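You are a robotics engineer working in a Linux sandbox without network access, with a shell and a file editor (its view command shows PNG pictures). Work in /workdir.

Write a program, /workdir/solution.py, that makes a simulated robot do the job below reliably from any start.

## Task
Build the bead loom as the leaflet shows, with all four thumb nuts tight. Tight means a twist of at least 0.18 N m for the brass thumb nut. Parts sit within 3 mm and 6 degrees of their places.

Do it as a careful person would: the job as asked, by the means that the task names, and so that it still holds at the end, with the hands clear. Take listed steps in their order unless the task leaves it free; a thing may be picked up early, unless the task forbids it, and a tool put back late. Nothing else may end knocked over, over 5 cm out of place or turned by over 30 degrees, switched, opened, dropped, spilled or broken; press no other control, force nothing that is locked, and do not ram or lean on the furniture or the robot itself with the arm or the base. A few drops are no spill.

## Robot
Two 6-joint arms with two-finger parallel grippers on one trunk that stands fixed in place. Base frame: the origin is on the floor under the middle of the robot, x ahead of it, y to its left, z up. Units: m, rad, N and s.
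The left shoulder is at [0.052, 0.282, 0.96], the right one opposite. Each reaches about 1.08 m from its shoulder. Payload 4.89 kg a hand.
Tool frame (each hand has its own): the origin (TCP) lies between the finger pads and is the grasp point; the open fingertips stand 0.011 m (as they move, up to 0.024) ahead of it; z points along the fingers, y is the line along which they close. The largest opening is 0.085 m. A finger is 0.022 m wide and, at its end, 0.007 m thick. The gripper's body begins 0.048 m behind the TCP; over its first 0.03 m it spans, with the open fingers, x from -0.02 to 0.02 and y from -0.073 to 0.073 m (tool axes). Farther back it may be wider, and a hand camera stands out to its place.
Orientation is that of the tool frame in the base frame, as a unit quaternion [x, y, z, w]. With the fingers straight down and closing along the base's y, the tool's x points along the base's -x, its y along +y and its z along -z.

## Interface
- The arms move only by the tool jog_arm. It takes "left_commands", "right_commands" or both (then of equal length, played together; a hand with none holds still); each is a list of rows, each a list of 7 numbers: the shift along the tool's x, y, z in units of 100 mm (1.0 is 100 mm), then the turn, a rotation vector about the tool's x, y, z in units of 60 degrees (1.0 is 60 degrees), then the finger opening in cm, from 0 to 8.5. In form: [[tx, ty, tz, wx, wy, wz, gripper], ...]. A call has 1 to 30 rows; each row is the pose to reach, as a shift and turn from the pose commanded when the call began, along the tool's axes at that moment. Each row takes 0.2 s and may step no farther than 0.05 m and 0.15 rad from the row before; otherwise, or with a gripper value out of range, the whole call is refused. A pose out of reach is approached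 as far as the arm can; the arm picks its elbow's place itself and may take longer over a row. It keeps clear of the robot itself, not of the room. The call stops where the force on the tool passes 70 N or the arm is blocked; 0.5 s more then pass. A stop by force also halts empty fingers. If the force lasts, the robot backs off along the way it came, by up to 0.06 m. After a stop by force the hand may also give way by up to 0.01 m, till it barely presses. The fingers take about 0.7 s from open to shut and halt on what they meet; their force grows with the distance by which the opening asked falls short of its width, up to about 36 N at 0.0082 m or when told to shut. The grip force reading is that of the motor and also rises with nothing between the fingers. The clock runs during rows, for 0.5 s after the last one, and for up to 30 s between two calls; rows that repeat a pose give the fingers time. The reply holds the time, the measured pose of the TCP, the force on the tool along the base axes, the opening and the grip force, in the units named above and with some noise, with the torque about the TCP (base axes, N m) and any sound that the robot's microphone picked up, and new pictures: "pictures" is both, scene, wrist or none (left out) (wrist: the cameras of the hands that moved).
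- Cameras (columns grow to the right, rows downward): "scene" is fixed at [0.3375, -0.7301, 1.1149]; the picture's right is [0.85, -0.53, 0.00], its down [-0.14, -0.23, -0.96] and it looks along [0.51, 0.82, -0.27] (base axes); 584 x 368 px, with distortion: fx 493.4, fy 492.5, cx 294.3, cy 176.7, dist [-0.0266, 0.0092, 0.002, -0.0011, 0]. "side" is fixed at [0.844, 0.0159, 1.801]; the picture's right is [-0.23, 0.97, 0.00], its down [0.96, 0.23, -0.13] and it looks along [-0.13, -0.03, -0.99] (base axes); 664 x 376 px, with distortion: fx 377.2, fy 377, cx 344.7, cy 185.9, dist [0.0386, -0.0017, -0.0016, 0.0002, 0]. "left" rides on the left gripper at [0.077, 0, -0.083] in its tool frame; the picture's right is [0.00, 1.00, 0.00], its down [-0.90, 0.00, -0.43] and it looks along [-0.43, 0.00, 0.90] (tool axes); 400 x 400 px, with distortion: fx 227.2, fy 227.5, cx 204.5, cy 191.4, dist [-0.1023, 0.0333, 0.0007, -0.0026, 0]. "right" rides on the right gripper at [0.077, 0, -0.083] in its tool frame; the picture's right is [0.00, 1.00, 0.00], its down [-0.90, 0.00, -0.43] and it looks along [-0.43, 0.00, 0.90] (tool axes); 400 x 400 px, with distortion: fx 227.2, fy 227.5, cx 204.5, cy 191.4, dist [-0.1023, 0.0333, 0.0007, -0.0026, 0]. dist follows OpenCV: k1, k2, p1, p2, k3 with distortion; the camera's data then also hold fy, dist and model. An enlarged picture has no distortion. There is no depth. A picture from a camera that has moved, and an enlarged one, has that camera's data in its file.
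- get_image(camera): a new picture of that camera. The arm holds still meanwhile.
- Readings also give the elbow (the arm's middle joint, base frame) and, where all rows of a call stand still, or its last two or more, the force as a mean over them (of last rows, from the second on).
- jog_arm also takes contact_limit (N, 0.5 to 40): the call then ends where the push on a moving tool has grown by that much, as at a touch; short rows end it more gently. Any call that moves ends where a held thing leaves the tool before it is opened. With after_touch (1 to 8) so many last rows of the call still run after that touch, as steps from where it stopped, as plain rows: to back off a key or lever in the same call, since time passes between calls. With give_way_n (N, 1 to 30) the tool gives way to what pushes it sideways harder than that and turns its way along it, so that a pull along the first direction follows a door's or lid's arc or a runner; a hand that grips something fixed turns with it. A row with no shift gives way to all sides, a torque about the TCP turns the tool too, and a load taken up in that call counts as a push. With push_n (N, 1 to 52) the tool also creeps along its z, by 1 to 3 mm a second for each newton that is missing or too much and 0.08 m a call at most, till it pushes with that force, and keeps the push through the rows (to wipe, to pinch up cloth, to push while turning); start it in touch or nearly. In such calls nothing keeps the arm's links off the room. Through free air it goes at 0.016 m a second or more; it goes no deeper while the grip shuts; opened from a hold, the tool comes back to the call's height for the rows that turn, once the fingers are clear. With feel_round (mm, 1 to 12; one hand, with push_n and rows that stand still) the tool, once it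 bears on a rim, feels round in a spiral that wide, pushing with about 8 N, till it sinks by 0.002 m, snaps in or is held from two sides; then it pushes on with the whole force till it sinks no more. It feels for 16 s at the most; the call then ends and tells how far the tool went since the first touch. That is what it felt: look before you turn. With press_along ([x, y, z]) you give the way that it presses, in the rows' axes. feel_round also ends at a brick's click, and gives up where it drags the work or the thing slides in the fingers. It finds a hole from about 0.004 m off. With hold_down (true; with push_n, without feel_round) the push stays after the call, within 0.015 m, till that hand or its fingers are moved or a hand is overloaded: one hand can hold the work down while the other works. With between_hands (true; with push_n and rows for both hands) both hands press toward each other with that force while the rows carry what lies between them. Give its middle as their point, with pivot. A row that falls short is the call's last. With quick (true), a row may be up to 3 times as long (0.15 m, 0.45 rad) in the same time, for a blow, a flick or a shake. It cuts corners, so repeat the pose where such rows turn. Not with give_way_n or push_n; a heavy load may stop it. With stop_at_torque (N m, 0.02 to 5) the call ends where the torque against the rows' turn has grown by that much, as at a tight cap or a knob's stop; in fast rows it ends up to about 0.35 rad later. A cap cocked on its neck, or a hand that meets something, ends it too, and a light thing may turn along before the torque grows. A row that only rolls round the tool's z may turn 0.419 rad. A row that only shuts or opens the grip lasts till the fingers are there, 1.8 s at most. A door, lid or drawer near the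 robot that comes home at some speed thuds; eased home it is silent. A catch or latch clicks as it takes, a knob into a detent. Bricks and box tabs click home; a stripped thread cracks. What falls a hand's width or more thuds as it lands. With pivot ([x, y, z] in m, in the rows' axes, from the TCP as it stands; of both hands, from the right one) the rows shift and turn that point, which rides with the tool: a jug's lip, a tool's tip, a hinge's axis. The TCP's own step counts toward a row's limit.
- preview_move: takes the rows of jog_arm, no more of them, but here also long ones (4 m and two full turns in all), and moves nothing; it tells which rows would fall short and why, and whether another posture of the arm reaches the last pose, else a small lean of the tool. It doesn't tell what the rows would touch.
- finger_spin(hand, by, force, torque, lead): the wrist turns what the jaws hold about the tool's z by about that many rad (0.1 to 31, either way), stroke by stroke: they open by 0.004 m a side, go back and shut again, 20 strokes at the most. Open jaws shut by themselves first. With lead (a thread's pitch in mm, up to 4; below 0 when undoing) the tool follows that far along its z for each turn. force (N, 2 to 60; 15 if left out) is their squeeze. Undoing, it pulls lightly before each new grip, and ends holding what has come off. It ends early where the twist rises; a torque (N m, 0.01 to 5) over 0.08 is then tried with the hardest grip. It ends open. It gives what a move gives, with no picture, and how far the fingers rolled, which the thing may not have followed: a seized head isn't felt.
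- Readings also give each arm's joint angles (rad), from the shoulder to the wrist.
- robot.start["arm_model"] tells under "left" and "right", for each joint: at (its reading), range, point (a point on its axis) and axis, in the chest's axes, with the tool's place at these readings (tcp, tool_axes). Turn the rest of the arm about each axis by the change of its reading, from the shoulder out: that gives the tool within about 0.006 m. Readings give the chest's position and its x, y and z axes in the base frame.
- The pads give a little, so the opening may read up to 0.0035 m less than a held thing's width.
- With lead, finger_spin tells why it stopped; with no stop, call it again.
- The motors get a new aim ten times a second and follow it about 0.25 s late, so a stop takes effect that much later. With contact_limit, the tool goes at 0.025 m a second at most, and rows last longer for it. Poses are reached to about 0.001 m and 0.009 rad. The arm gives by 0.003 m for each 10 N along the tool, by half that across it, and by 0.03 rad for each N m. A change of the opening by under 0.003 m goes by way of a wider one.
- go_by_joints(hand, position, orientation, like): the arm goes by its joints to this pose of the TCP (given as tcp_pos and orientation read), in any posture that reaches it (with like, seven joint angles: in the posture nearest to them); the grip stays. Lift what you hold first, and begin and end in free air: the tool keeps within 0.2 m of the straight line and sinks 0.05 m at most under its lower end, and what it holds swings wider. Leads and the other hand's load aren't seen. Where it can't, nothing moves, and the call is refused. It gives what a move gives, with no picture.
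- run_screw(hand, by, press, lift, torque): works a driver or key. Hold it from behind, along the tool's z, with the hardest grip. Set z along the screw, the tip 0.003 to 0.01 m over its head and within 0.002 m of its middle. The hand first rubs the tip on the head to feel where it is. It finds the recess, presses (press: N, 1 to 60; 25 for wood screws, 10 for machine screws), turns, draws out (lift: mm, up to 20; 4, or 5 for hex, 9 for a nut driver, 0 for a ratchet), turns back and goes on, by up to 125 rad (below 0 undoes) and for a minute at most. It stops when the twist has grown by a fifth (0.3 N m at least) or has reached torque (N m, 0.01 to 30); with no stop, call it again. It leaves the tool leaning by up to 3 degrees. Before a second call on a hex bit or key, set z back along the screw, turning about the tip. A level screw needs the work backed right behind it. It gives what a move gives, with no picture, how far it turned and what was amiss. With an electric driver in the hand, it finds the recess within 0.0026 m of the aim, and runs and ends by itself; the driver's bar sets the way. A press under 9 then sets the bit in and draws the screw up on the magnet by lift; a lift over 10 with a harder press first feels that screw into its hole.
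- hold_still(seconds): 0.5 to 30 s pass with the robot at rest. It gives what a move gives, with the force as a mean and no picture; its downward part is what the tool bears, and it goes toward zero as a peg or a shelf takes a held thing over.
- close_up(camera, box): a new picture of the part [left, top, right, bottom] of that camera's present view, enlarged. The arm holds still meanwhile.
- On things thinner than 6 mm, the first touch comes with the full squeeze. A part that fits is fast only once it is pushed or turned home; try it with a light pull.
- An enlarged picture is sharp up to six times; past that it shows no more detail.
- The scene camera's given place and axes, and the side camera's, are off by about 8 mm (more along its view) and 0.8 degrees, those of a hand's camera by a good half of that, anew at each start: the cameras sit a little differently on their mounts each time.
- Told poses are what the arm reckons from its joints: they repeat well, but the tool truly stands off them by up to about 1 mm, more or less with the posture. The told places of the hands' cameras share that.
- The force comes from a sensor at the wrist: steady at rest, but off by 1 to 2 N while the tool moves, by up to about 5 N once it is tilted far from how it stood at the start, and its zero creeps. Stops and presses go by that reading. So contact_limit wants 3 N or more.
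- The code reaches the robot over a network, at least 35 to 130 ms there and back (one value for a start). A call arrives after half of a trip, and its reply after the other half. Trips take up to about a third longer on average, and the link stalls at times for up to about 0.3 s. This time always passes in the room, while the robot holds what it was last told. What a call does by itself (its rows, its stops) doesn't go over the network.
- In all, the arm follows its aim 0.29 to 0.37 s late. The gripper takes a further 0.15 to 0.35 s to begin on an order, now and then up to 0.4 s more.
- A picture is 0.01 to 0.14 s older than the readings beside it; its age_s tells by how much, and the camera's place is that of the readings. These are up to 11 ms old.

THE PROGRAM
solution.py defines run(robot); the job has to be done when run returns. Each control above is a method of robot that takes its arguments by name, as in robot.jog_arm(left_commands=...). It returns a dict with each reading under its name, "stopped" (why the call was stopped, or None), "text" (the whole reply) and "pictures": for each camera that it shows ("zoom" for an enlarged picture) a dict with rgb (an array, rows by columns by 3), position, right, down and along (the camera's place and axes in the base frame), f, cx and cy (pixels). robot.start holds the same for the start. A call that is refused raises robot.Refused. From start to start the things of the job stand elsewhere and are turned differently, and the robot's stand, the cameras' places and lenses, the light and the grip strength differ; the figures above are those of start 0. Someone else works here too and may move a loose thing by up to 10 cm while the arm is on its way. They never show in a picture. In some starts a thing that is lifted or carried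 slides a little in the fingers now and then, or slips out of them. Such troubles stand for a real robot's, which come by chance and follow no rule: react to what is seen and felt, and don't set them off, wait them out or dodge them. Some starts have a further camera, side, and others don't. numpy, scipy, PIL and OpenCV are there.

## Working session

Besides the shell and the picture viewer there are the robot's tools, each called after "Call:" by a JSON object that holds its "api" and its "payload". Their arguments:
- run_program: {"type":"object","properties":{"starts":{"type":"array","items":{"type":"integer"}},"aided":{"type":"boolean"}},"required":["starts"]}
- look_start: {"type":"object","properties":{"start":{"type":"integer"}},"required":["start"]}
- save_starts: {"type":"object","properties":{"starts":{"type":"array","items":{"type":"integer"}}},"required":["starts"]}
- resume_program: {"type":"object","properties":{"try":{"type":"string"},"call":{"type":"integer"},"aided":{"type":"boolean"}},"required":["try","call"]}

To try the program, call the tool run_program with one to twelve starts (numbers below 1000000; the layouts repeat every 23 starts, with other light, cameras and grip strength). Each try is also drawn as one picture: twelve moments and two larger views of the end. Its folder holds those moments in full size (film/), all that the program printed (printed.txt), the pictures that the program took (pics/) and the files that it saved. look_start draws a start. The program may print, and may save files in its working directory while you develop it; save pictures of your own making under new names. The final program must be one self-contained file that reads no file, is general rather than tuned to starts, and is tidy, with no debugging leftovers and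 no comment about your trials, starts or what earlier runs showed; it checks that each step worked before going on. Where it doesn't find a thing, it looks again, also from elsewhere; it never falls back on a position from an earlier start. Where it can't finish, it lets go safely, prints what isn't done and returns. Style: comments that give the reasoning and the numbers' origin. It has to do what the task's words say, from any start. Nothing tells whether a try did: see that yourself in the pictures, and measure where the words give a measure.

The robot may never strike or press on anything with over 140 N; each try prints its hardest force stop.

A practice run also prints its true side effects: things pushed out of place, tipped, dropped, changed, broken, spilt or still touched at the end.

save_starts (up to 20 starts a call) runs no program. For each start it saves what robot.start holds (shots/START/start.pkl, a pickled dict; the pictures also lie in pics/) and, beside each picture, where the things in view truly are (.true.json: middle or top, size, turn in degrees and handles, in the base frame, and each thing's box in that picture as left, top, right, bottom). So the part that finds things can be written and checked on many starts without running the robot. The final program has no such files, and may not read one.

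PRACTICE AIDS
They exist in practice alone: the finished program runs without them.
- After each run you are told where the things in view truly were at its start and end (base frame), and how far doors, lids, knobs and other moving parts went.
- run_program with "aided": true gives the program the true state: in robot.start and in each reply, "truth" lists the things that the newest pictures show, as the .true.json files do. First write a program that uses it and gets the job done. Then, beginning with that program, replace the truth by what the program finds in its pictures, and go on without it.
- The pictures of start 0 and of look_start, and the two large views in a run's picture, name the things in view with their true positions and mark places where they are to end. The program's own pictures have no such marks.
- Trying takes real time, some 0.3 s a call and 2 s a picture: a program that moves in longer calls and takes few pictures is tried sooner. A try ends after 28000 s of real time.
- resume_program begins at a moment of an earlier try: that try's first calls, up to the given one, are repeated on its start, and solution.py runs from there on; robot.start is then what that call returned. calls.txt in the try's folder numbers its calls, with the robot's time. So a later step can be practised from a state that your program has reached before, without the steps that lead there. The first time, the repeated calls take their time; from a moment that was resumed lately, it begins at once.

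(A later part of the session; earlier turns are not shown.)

View /workdir/dev/v.png

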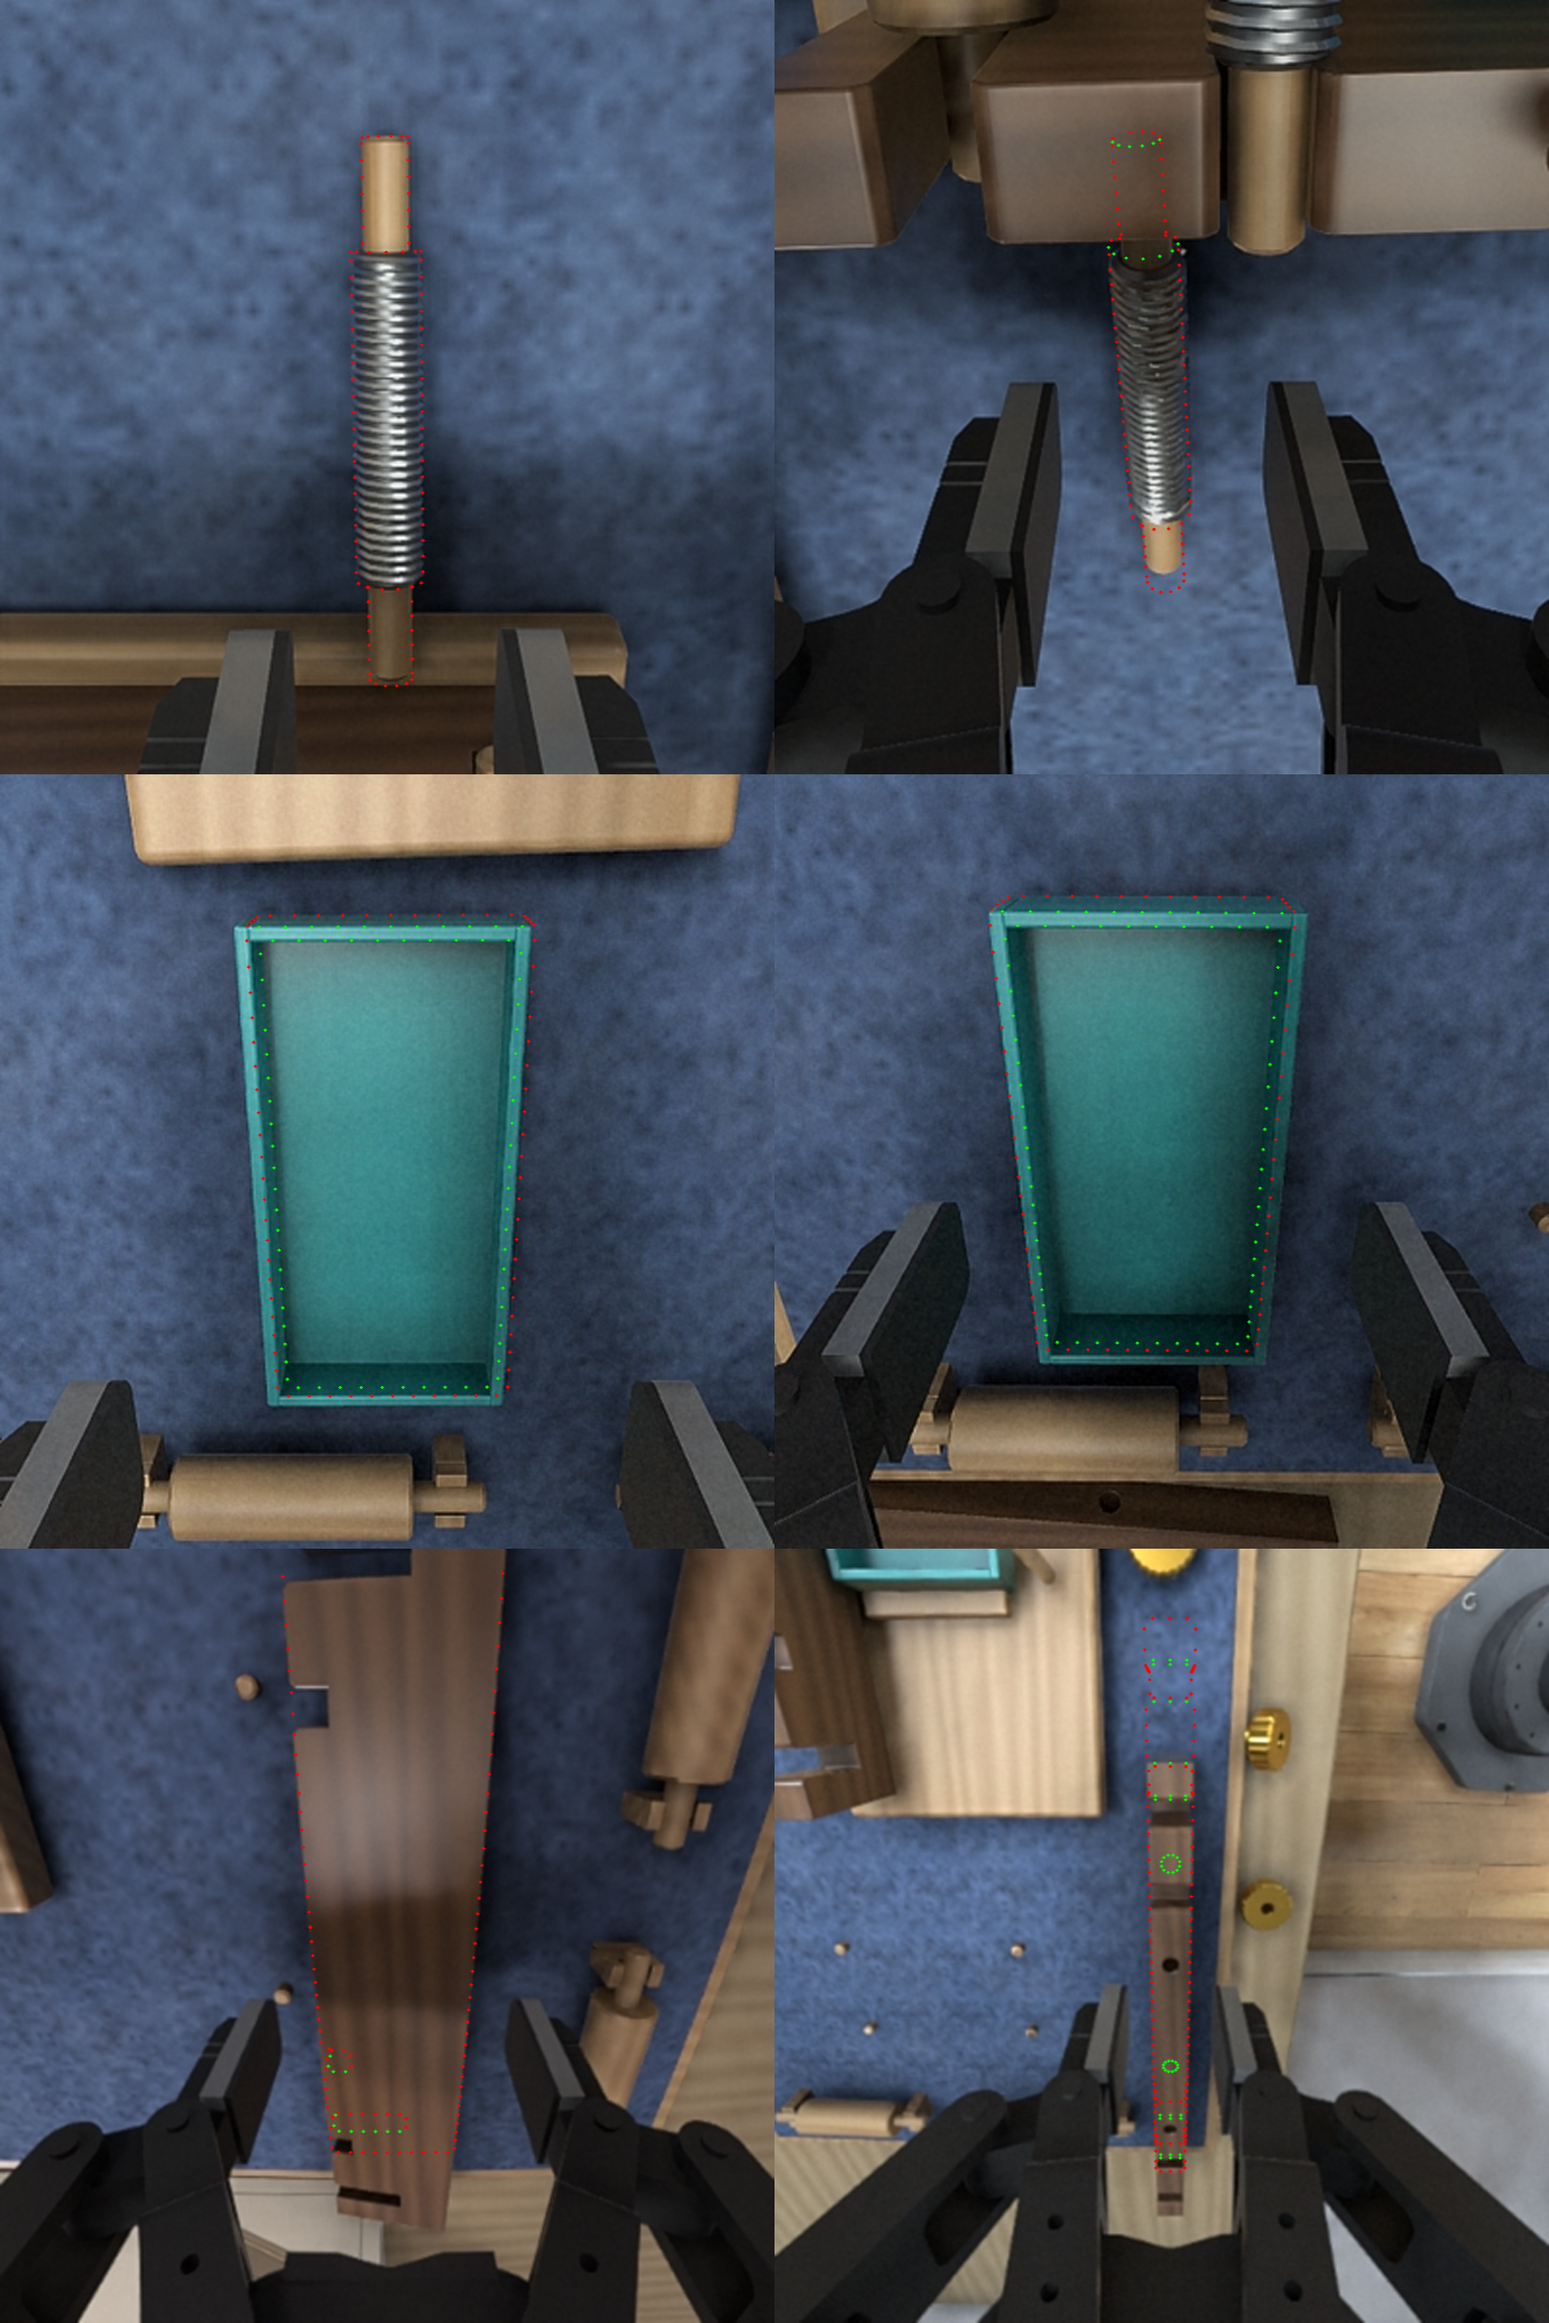

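```bash
cd /workdir; wc -l src/*.py; cat dev/build.sh; cat src/h_job.py
```

```text
  188 src/a_geometry.py
  198 src/b_parts.py
  261 src/c_vision.py
  214 src/d_search.py
  177 src/f_arm.py
  254 src/g_plan.py
  493 src/h_job.py
 1785 total
#!/bin/bash
# build.sh [extra files]: concatenates the sources (and development extras) into solution.py
cd /workdir; cat src/*.py "$@" > solution.py; python3 -m py_compile solution.py


# ---------------------------------------------------------------- the job
# For each half of the board: the point looked at, the camera's distance, its yaw and its slant.
VIEWPOINTS = [((-0.02, 0.36), 0.33, 0.0, 0.35), ((0.0, 0.24), 0.3, 0.8, 0.25), ((-0.02, 0.19), 0.33, 0.0, 0.35),
              ((-0.02, 0.02), 0.33, 0.0, 0.35), ((0.0, 0.1), 0.3, -1.0, 0.3)]
TABLE_HEIGHTS = np.arange(0.69, 0.82, 0.015)
ZOOM = {NUT: 0.04, ROLLER: 0.07, COIL: 0.07, DISH: 0.085}  # radius of the enlarged picture of a part
SEATED = 2.3 * MM  # half of the 5 mm by which a rail stands high when it hangs on the studs' shoulders
PITCH, NUT_WIDTH = 1 * MM, GRASPS[NUT][0] * MM
STROKE = 5.7  # rad: the last joint's travel from +2.85 to -2.85
TIGHT = 0.27  # N m: half as much again as is asked for
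TROUBLES = 14  # attempts that may go wrong before the job is given up


class Job:
    def __init__(self, robot):
        readings = dict(robot.start)
        self.robot, self.arms = robot, [Arm(robot, readings, name) for name in ("left", "right")]
        self.site, self.surveys, self.tight = None, 0, set()
        self.held = {}  # for each arm that holds a part, its transfer

    # ------------------------------------------------------------ looking
    def find_bench(self):
        """Find the board roughly in the first pictures, then survey it and fit it with the cameras' mounts."""
        hands = [arm.hand for arm in self.arms]
        views = [View(picture, None, hands) for picture in self.robot.start["pictures"].values()]
        board = find_board(views, TABLE_HEIGHTS)
        for bearing, arm in itertools.product((0.0, 0.6, 1.2), self.arms):
            yaw = bearing * np.sign(arm.shoulder[1])
            tool = arm.viewpoint(at_height(spin(Z, yaw) @ shift(0.75), 0.75)[:3, 3], 0.55, yaw, 0.5)
            if board is None and tool is not None:
                self.make_way(arm)
                arm.move(tool)
                views.append(arm.look())
                board = find_board(views, TABLE_HEIGHTS)
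        if board is None:
            raise Trouble("the board was not found")
        views = self.survey(board.frame)
        board = find_board(views, TABLE_HEIGHTS) or board
        frames = []
        for arm in self.arms:
            if own := [view for view in views if view.camera is arm.camera]:
                fit(board, own, FREE * [3, 3, 3, 0, 0, 0.5], (20, 16, 10, 5, 3), pads=arm.pads)
                arm.camera.learn_felt(own)
                frames.append(board.frame)
        if board.support < 0.4:
            raise Trouble("the board's edges were not found")
        self.site = Site(Bench(pose(np.mean(frames, axis=0)[:3, 3], board.frame[:3, :3])), self.arms)
        return views

    def survey(self, board):
        """Pictures of the whole board. Each survey looks from other angles, in case of glare or a hidden part."""
        twist = (0, 0.35, -0.35)[self.surveys % 3]
        self.surveys += 1
        views = []
        for side in (1, -1):
            arm = max(self.arms, key=lambda arm: arm.posture(board @ shift(0, 0.3 * side, 0.15) @ DOWN)[0])
            self.make_way(arm)
            for (x, y), distance, yaw, slant in VIEWPOINTS:
                tool = arm.viewpoint(apply(board, (x, y * side, 0)), distance,
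                                     heading(board[:, 0]) + side * (yaw + twist), slant + abs(twist) / 3)
                if tool is not None:
                    arm.move(self.raised(arm), tool)
                    views.append(arm.look())
        return views

    def take_stock(self, views):
        """Find the base and every part that is not yet in the loom, looking again while some are missing."""
        site = self.site
        for attempt in range(3):
            if attempt or not views:
                views = [*views, *self.survey(site.bench.frame)]
            site.loose = []
            if not self.find_base(views):
                continue
            shape = PLACES[min(len(site.filled), len(PLACES) - 1)].shape
            for index in self.open_places(shape):  # a part that slips out over its place can drop into it
                if self.sits_in(index, views) > 0.45:
                    site.filled += (index,)
            for shape in (SIDE, DISH, RAIL, ROLLER, COIL, NUT):
                if count := len(self.open_places(shape)):
                    site.loose += site.bench.search(shape, count, views, [site.loom, *site.loose])
            if len(site.loose) + len(site.filled) == len(PLACES):
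                return
        if not site.loose and len(site.filled) < len(PLACES):
            raise Trouble("neither the base nor the parts were found")

    def find_base(self, views):
        """Try the loom, as far as it is built, where it last stood and wherever the pictures suggest."""
        site, trials = self.site, []
        starts = [guess.frame for _, guess in site.bench.guesses(BASE, 3, views, [])]
        if site.base is not None:  # it looks the same when turned half round, but its places are numbered
            last = site.base.frame
            starts = [last, *(frame @ spin(Z, np.pi * (frame[:3, 0] @ last[:3, 0] < 0)) for frame in starts)]
        for frame, reach in itertools.product(starts, (6, 18)):
            trials.append(Thing(make_loom(site.filled), frame))
            fit(trials[-1], views, 2 * LEVEL, (reach, 4))
            fit(trials[-1], views, LEVEL / 2, (5, 1.5, 1, 0.6))
        best = max(trials, key=lambda trial: trial.support)
        if best.support > 0.45:
            site.base = Thing(BASE, best.frame, best.support)
        return best.support > 0.45

    def refit_loom(self, views, others=()):
        """Follow the loom, which is light and shifts by a mm or two as it is worked on. Returns the support."""
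        loom = self.site.loom
        fit(loom, views, LEVEL / 2, (5, 1.5, 1, 0.6), [*others, *self.site.loose])
        if loom.support > 0.4:
            self.site.base.frame = loom.frame
        return loom.support

    def open_places(self, shape):
        return [index for index, place in enumerate(PLACES) if place.shape is shape and index not in self.site.filled]

    def sits_in(self, index, views):
        """How well, from 0 to 1, the pictures show a part in this place; a nut may stand anywhere on its stud."""
        site, shape = self.site, PLACES[index].shape
        part, others = Thing(shape, site.slot(index)), [site.loom]
        freedom = np.array([2, 2, 4 if shape is NUT else 1.5, 0, 0, 20]) * MM
        fit(part, views, freedom, (3, 1.5, 1, 0.6), others)
        return part.support * np.sqrt(stands_out(part, views, others))

    # ------------------------------------------------------------ moving
    def raised(self, arm, tool=None):
        """A tool pose, or the present one, raised to travel height with whatever the arm holds."""
        tool, held = arm.aim if tool is None else tool, self.held.get(arm)
        if self.site is None:
            return tool
        return self.site.raised(tool, *((held.part.shape, held.grip) if held else ()))

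    def travel(self, arm, goal, opening=None):
        self.make_way(arm)
        arm.move(self.raised(arm), self.raised(arm, goal), goal, opening=opening)

    def send_home(self, arm):
        if gap(arm.aim, arm.home)[0] > 0.01:
            arm.move(self.raised(arm), arm.home)

    def make_way(self, arm):
        self.send_home(self.arms[arm is self.arms[0]])

    def check_hold(self, arm):
        held = self.held[arm]
        if abs(arm.width - held.grip.width) > 2.5 * MM:
            raise Trouble(f"the {held.part.shape.name} is not between the fingers")

    def take(self, transfer, pick):
        """Feel the last way to a part and grip it."""
        arm, part, grip = transfer[:3]
        self.site.tried.append(grip)
        if arm.feel(pick, 4 * MM) > 2.5 * MM:
            raise Trouble(f"the fingers touched something on their way to the {part.shape.name}")
        if abs(arm.grip(0) - grip.width) > 2.5 * MM:
            arm.grip(grip.opening)
            raise Trouble(f"the fingers did not close squarely on the {part.shape.name}")
        x, _, z = (inverse(pick) @ arm.tool)[:3, 3]  # the pads centre the part only along the closing axis
        self.held[arm] = transfer._replace(grip=grip._replace(frame=grip.frame @ shift(x, 0, z)))

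    def sight(self, arm, part):
        """Look at a part from where the hand stands above it. Returns the pose that it is seen at."""
        site, shape = self.site, part.shape
        view = arm.look(part.position, ZOOM[shape]) if shape in ZOOM else arm.look()
        seen = site.bench.refine(part, [view], [thing for thing in site.things(part) if thing not in site.bench.fixed])
        if seen.support < 0.35:
            raise Trouble(f"the {shape.name} is not where it was expected")
        return seen.frame

    def fetch(self, transfer):
        """Look at a part from just above, take it and lift it clear. False if it lies otherwise than planned for."""
        arm, part, grip, pick, _ = transfer
        top = apply(part.frame, part.shape.corners)[:, 2].max()
        depth = (top - apply(pick, fingertip(grip.opening) * Z)[2]) / -pick[2, 2]
        self.travel(arm, pick @ shift(z=-depth - 20 * MM), grip.opening)
        expected, part.frame = part.frame, self.sight(arm, part)
        change = motion(part.shape, expected, part.frame)
        distance, angle = gap(expected, change @ expected)
        if distance > 6 * MM or angle > 0.1:
            return False
        arm.move(change @ pick @ shift(z=-depth - 5 * MM))
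        self.take(transfer, change @ pick)
        arm.move(shift(z=12 * MM) @ arm.aim, step=0.008)  # slowly, off its pegs or out of its cradle
        self.check_hold(arm)
        return True

    def see_held(self, arm, view, others=()):
        """Where a held part is: as it was gripped, unless the picture shows that it slid or swung between the pads."""
        held, trials = self.held[arm], []
        for freedom, reaches in (((2, 0.7, 0.3, 0, 2, 8), (3, 1.5, 1, 0.6)), ((8, 0.7, 8, 0, 150, 8), (10, 4, 2, 1, 0.6))):
            part = Thing(held.part.shape, arm.tool @ inverse(held.grip.frame))
            fit(part, [view], np.kron(np.eye(2), arm.tool[:3, :3]) * freedom * MM, reaches, others)
            trials.append(part)
        part = trials[bool(trials[1].support > trials[0].support + 0.12)]
        if part.support < 0.4:
            raise Trouble(f"the {part.shape.name} has shifted in the fingers")
        return part

    def let_go(self, arm):
        """Open a little, draw the fingers back along themselves and rise to travel height."""
        self.held.pop(arm, None)
        if arm.opening < arm.width - 2 * MM:
            arm.grip(min(arm.width + RELEASE, OPEN))
        clear = arm.aim @ shift(z=-0.025)
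        arm.move(clear, self.raised(arm, clear))

    def set_down(self, arm, drop):
        """Put what an arm holds on a level spot."""
        _, part, grip, _, _ = self.held[arm]
        if part.shape is BASE:  # it hangs by one stud, so it is kept low all the way
            arm.move(at_height(drop, arm.aim[2, 3]), step=0.02)
        else:
            self.travel(arm, self.raised(arm, drop))
        if arm.feel(shift(z=6 * MM) @ drop, 5 * MM) < MM:
            arm.feel(shift(z=-4 * MM) @ drop, 2 * MM)
        self.let_go(arm)
        frame = drop @ inverse(grip.frame)
        part.frame = pose(frame[:3, 3], tidy_axes(part.shape, frame[:3, :3]))
        part.frame = self.sight(arm, part)

    def relocate(self, transfer):
        if self.fetch(transfer):
            self.set_down(transfer.arm, transfer.drop)

    def stand_up(self, giving, taking, index):
        """Pass a side that lies flat from one hand to the other, then fit it or set it down upright."""
        if not self.fetch(giving):
            return
        giver, taker, site = giving.arm, taking.arm, self.site
        self.travel(giver, giving.drop)
        taker.move(taking.pick @ shift(z=-0.12), taking.pick @ shift(z=-0.045), opening=taking.grip.opening)
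        side = self.see_held(giver, taker.look(others=[giver.hand]))
        pick = side.frame @ taking.grip.frame
        taker.move(pick @ shift(z=-0.03))
        self.take(taking, pick)
        del self.held[giver]
        giver.grip(giving.grip.opening)
        giver.move(giver.aim @ shift(z=-0.06))
        self.send_home(giver)
        self.check_hold(taker)
        drop = site.plan_drop(taking, [site.slot(index)])
        if drop is None:
            self.put_aside(taker)
        else:
            self.insert(taking._replace(drop=drop), index)

    def put_aside(self, arm):
        """Set down a held part on a free spot nearby, or else where it was taken from."""
        held = self.held[arm]
        arm.move(*([] if held.part.shape is BASE else [self.raised(arm)]), step=0.015)
        drop = self.site.plan_drop(held, self.site.free_spots(held.part, arm.aim[:3, 3]))
        self.set_down(arm, held.pick if drop is None else drop)

    # ------------------------------------------------------------ fitting
    def align(self, arm, on_base):
        """The tool pose that brings the held part to this pose on the base.

        The part and the loom are measured in one picture, so that the camera's and the arm's errors cancel.
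        """
        site = self.site
        self.check_hold(arm)
        view = arm.look()
        close = arm.look(arm.tool[:3, 3] + 0.02 * arm.tool[:3, 2], ZOOM[NUT]) if self.held[arm].part.shape is NUT else view
        part = self.see_held(arm, close)
        if self.refit_loom([view], [part]) < 0.4:
            raise Trouble("the loom is not where it was expected")
        return motion(part.shape, part.frame, site.base.frame @ on_base) @ arm.tool

    def wiggle(self, arm, radius):
        """Circle with a light push, rocking a little, so that holes find their studs and pins their notches."""
        swings = [(min(1, k / 6, (18 - k) / 2), 0.9 * k) for k in range(1, 19)]
        poses = [shift(size * radius * np.cos(phase), size * radius * np.sin(phase)) @ arm.aim
                 @ spin(arm.aim[2, :3], 8 * size * radius * np.sin(phase / 2.5)) for size, phase in swings]
        arm.play(poses, push_n=4, press_along=[float(-value) for value in arm.aim[2, :3]])

    def seat(self, arm, drop, entry):
        """Lower the held part into its place, slowly wherever it may meet something. True once it is seated."""
        def height():
            return arm.tool[2, 3] - drop[2, 3]

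        stages = [(-4 * MM, 1.5 * MM)]
        if entry > 25 * MM:  # the studs' tips and their shoulders 11 mm below come first, then a free stretch
            stages = [(entry - 19 * MM, 2 * MM), (5 * MM, 5 * MM), *stages]
        arm.move(shift(z=entry + 4 * MM) @ drop)
        for radius in (0, 1.5 * MM, 2.8 * MM):
            if radius:
                self.wiggle(arm, radius)
            for level, step in stages:
                if height() > max(level + MM, SEATED) and arm.feel(shift(z=level) @ drop, step) > 0.8 * MM:
                    break
            self.check_hold(arm)
            if height() < SEATED:
                return True
        return False

    def insert(self, transfer, index):
        """Bring the held part over its place, line it up, seat it, let go and see that it is there."""
        arm, part, grip, _, drop = transfer
        site, place = self.site, PLACES[index]
        on_base = inverse(site.base.frame) @ drop @ inverse(grip.frame)
        for _ in range(3):
            self.travel(arm, self.raised(arm, drop))
            drop = self.align(arm, on_base)
            if self.seat(arm, drop, place.entry):
                break
            arm.move(self.raised(arm), step=0.015)
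        else:
            raise Trouble(f"the {part.shape.name} does not go into its place")
        self.let_go(arm)
        site.loose.remove(part)
        views = [arm.look()]
        self.refit_loom(views, [Thing(part.shape, site.slot(index))])
        if self.sits_in(index, views) < 0.25:
            raise Trouble(f"the {part.shape.name} is not seen in its place")
        site.filled += (index,)

    # ------------------------------------------------------------ nuts
    def start_nut(self, transfer, index):
        """Set the held nut on its stud's tip and screw it on."""
        arm, part, _, _, drop = transfer
        site, entry = self.site, PLACES[index].entry
        # Seen from 28 mm over the stud, the nut does not hide the stud's tip from the camera.
        self.travel(arm, shift(z=entry + 28 * MM) @ arm.rolled(drop, STROKE / 2))
        drop = self.align(arm, PLACES[index].frame)
        if angle_between(drop[:3, 2], -Z) > 0.06:
            raise Trouble("the nut has tilted in the fingers")
        arm.move(shift(z=entry + 4 * MM) @ drop)
        arm.feel(shift(z=entry - 5 * MM) @ drop, 1 * MM)
        self.check_hold(arm)
        height = arm.tool[2, 3] - drop[2, 3]
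        if height > entry + 2.5 * MM:
            raise Trouble("the nut does not sit on its stud")
        del self.held[arm]
        site.loose.remove(part)
        site.filled += (index,)
        self.screw(arm, index, height)

    def resume_nut(self, index):
        """Take hold of a nut that is on its stud but not yet tight, and screw it on."""
        arm = max(self.arms, key=lambda arm: arm.posture(self.nut_tool(arm, index, 0))[0])
        self.travel(arm, self.nut_tool(arm, index, 0.035))
        height = self.nut_height(arm, index)
        arm.grip(grips(NUT)[0].opening)
        if arm.feel(self.nut_tool(arm, index, height), 3 * MM) > 2.5 * MM:
            raise Trouble("the fingers touched something on their way to the nut")
        self.screw(arm, index, height)

    def nut_tool(self, arm, index, height):
        """The tool pose on a nut this high above its seat, with the whole stroke of the last joint before it."""
        return arm.rolled(pose(self.site.slot(index)[:3, 3] + height * Z) @ grips(NUT)[0].frame, STROKE / 2)

    def nut_height(self, arm, index):
        """How high above its seat a nut stands, as the shut fingertips feel it. The bare stud is 7 mm lower."""
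        site = self.site
        self.refit_loom([arm.look()])
        touch = at_height(self.nut_tool(arm, index, 0), site.slot(index)[2, 3] + NUT.high[2] + fingertip(0))
        arm.grip(0)
        arm.move(shift(z=11 * MM) @ touch)
        arm.feel(shift(z=-5 * MM) @ touch, 1.5 * MM)
        height = arm.tool[2, 3] - touch[2, 3]
        arm.move(shift(z=8 * MM) @ arm.aim)
        if height < -3.5 * MM:
            site.unfill(index)
            raise Trouble("there is no nut on the stud")
        return height

    def stroke(self, arm, index, angle, step, sink, opening, twist):
        """Grip the nut and turn it clockwise about its stud, sinking with it. True if the twist was reached."""
        axis = pose(self.site.slot(index)[:3, 3])
        poses = [shift(z=-sink * t) @ axis @ spin(Z, -angle * t) @ inverse(axis) @ arm.aim
                 for t in np.linspace(0, 1, int(angle / step) + 2)]
        stopped = arm.play(poses, opening, stop_at_torque=twist)
        if abs(arm.width - NUT_WIDTH) > 2.5 * MM:
            self.site.unfill(index)
            raise Trouble("the nut came off its stud")
        if stopped and "torque" not in stopped:
            raise Trouble(f"the {arm.name} arm was stopped ({stopped})")
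        return bool(stopped)

    def screw(self, arm, index, height):
        """Run a nut down stroke by stroke, from this height above its seat, and tighten it."""
        lead, down = PITCH * STROKE / (2 * np.pi), height < 1.5 * MM
        for count in range(15):  # 7 mm of thread take 8 strokes
            if down:  # slowly and with the full grip, as the twist now grows by 0.5 N m a radian
                if self.stroke(arm, index, 1.1, 0.039, 0, 0, TIGHT):
                    break
                down = False
            else:
                # The first stroke also presses the nut onto the thread, and is no pure roll, so its rows are short.
                # With half the full grip, the pads slip before the delay of the stop can overtighten the nut.
                step, sink = (ROLL_STEP, lead) if count else (TURN_STEP, lead + MM)
                sink = np.clip(height, 0, sink)
                down = self.stroke(arm, index, STROKE, step, sink, NUT_WIDTH - 4.5 * MM, 0.12)
                height -= sink
            start, back = self.nut_tool(arm, index, height), STROKE / 2 - arm.posture(arm.aim)[1]
            rolls = [start @ spin(Z, angle) for angle in np.linspace(back, 0, int(abs(back) / ROLL_STEP) + 2)]
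            arm.play([arm.aim, *rolls], NUT_WIDTH + 9 * MM)
        else:
            raise Trouble("the nut does not get tight")
        self.let_go(arm)
        if self.nut_height(arm, index) > 3 * MM:
            raise Trouble("the nut is not down on the rail")
        self.tight.add(index)

    # ------------------------------------------------------------ the steps
    def step(self):
        """Do the next thing that the leaflet calls for, or what has to be done to make it possible."""
        site = self.site
        for index in site.filled:
            if PLACES[index].shape is NUT and index not in self.tight:
                return self.resume_nut(index)
        if not site.filled and (stand := site.best_stand()) is not None:
            return self.move_base(stand)
        shape = PLACES[len(site.filled)].shape
        # The place that is hardest to reach goes first, while there is a choice of parts.
        index = min(self.open_places(shape),
                    key=lambda index: max(arm.posture(pose(site.slot(index)[:3, 3]) @ DOWN)[0] for arm in self.arms))
        parts = [part for part in site.loose if part.shape is shape]
        best = NO_PLAN
        for part in parts:
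            best = min(best, site.plan_fitting(part, index, best[0]), key=lambda plan: plan[0])
        if transfer := best[1]:
            if self.fetch(transfer):
                (self.start_nut if shape is NUT else self.insert)(transfer, index)
            return None
        for part in parts:
            if shape is SIDE and tilt(part.frame) > 1 and (transfers := site.plan_hand_over(part)):
                return self.stand_up(*transfers, index)
            if transfer := site.plan_parking(part, index):
                return self.relocate(transfer)
        for part, other in itertools.product(parts, site.loose):  # clear away what crowds it
            crowds = other is not part and other.room([Thing(make_margin(shape), part.frame)]) < 5 * MM
            if crowds and (transfer := site.plan_parking(other)):
                return self.relocate(transfer)
        raise Trouble(f"no {shape.name} was found that can be taken")

    def move_base(self, stand):
        """Clear the way for the base, one part at a time, then bring it within reach."""
        site = self.site
        blockers = site.blockers(stand)
        for part in blockers:
            if transfer := site.plan_parking(part, reserved=site.sweep(stand)):
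                return self.relocate(transfer)
        if not blockers and (transfer := site.plan(site.base, stand)[1]):
            return self.relocate(transfer)
        raise Trouble("the base cannot be brought within reach")

    def free_hands(self):
        """Get both hands clear of the work, the empty one first, setting down safely what they hold."""
        self.held = {arm: held for arm, held in self.held.items() if arm.width > 3 * MM}
        for arm in sorted(self.arms, key=lambda arm: arm in self.held):
            if arm in self.held:
                self.put_aside(arm)
            elif gap(arm.aim, arm.home)[0] > 0.01:
                self.let_go(arm)
            self.send_home(arm)

    def build(self):
        if self.site is None:
            self.take_stock(self.find_bench())
        else:
            self.take_stock([])
        for _ in range(60):  # 13 parts, of which each may need moving aside and a second look
            if len(self.tight) == len(STUDS):
                return
            before = len(self.site.tried)
            self.step()
            if len(self.site.tried) > before:
                self.site.tried.clear()
        raise Trouble("the work does not get on")

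    def left_to_do(self):
        filled = self.site.filled if self.site else ()
        return [f"{place.shape.name} not {'tight' if index in filled else 'fitted'}" for index, place in enumerate(PLACES)
                if index not in (self.tight if place.shape is NUT else filled)]


def run(robot):
    job = Job(robot)
    for _ in range(TROUBLES):
        try:
            job.free_hands()
            job.build()
            break
        except Trouble as trouble:
            print(f"Trouble: {trouble}.")
    for _ in range(3):
        try:
            job.free_hands()
            break
        except Trouble as trouble:
            print(f"Trouble: {trouble}.")
    undone = job.left_to_do()
    print("Not done: " + ", ".join(undone) + "." if undone else "The loom is built and all four nuts are tight.")
```

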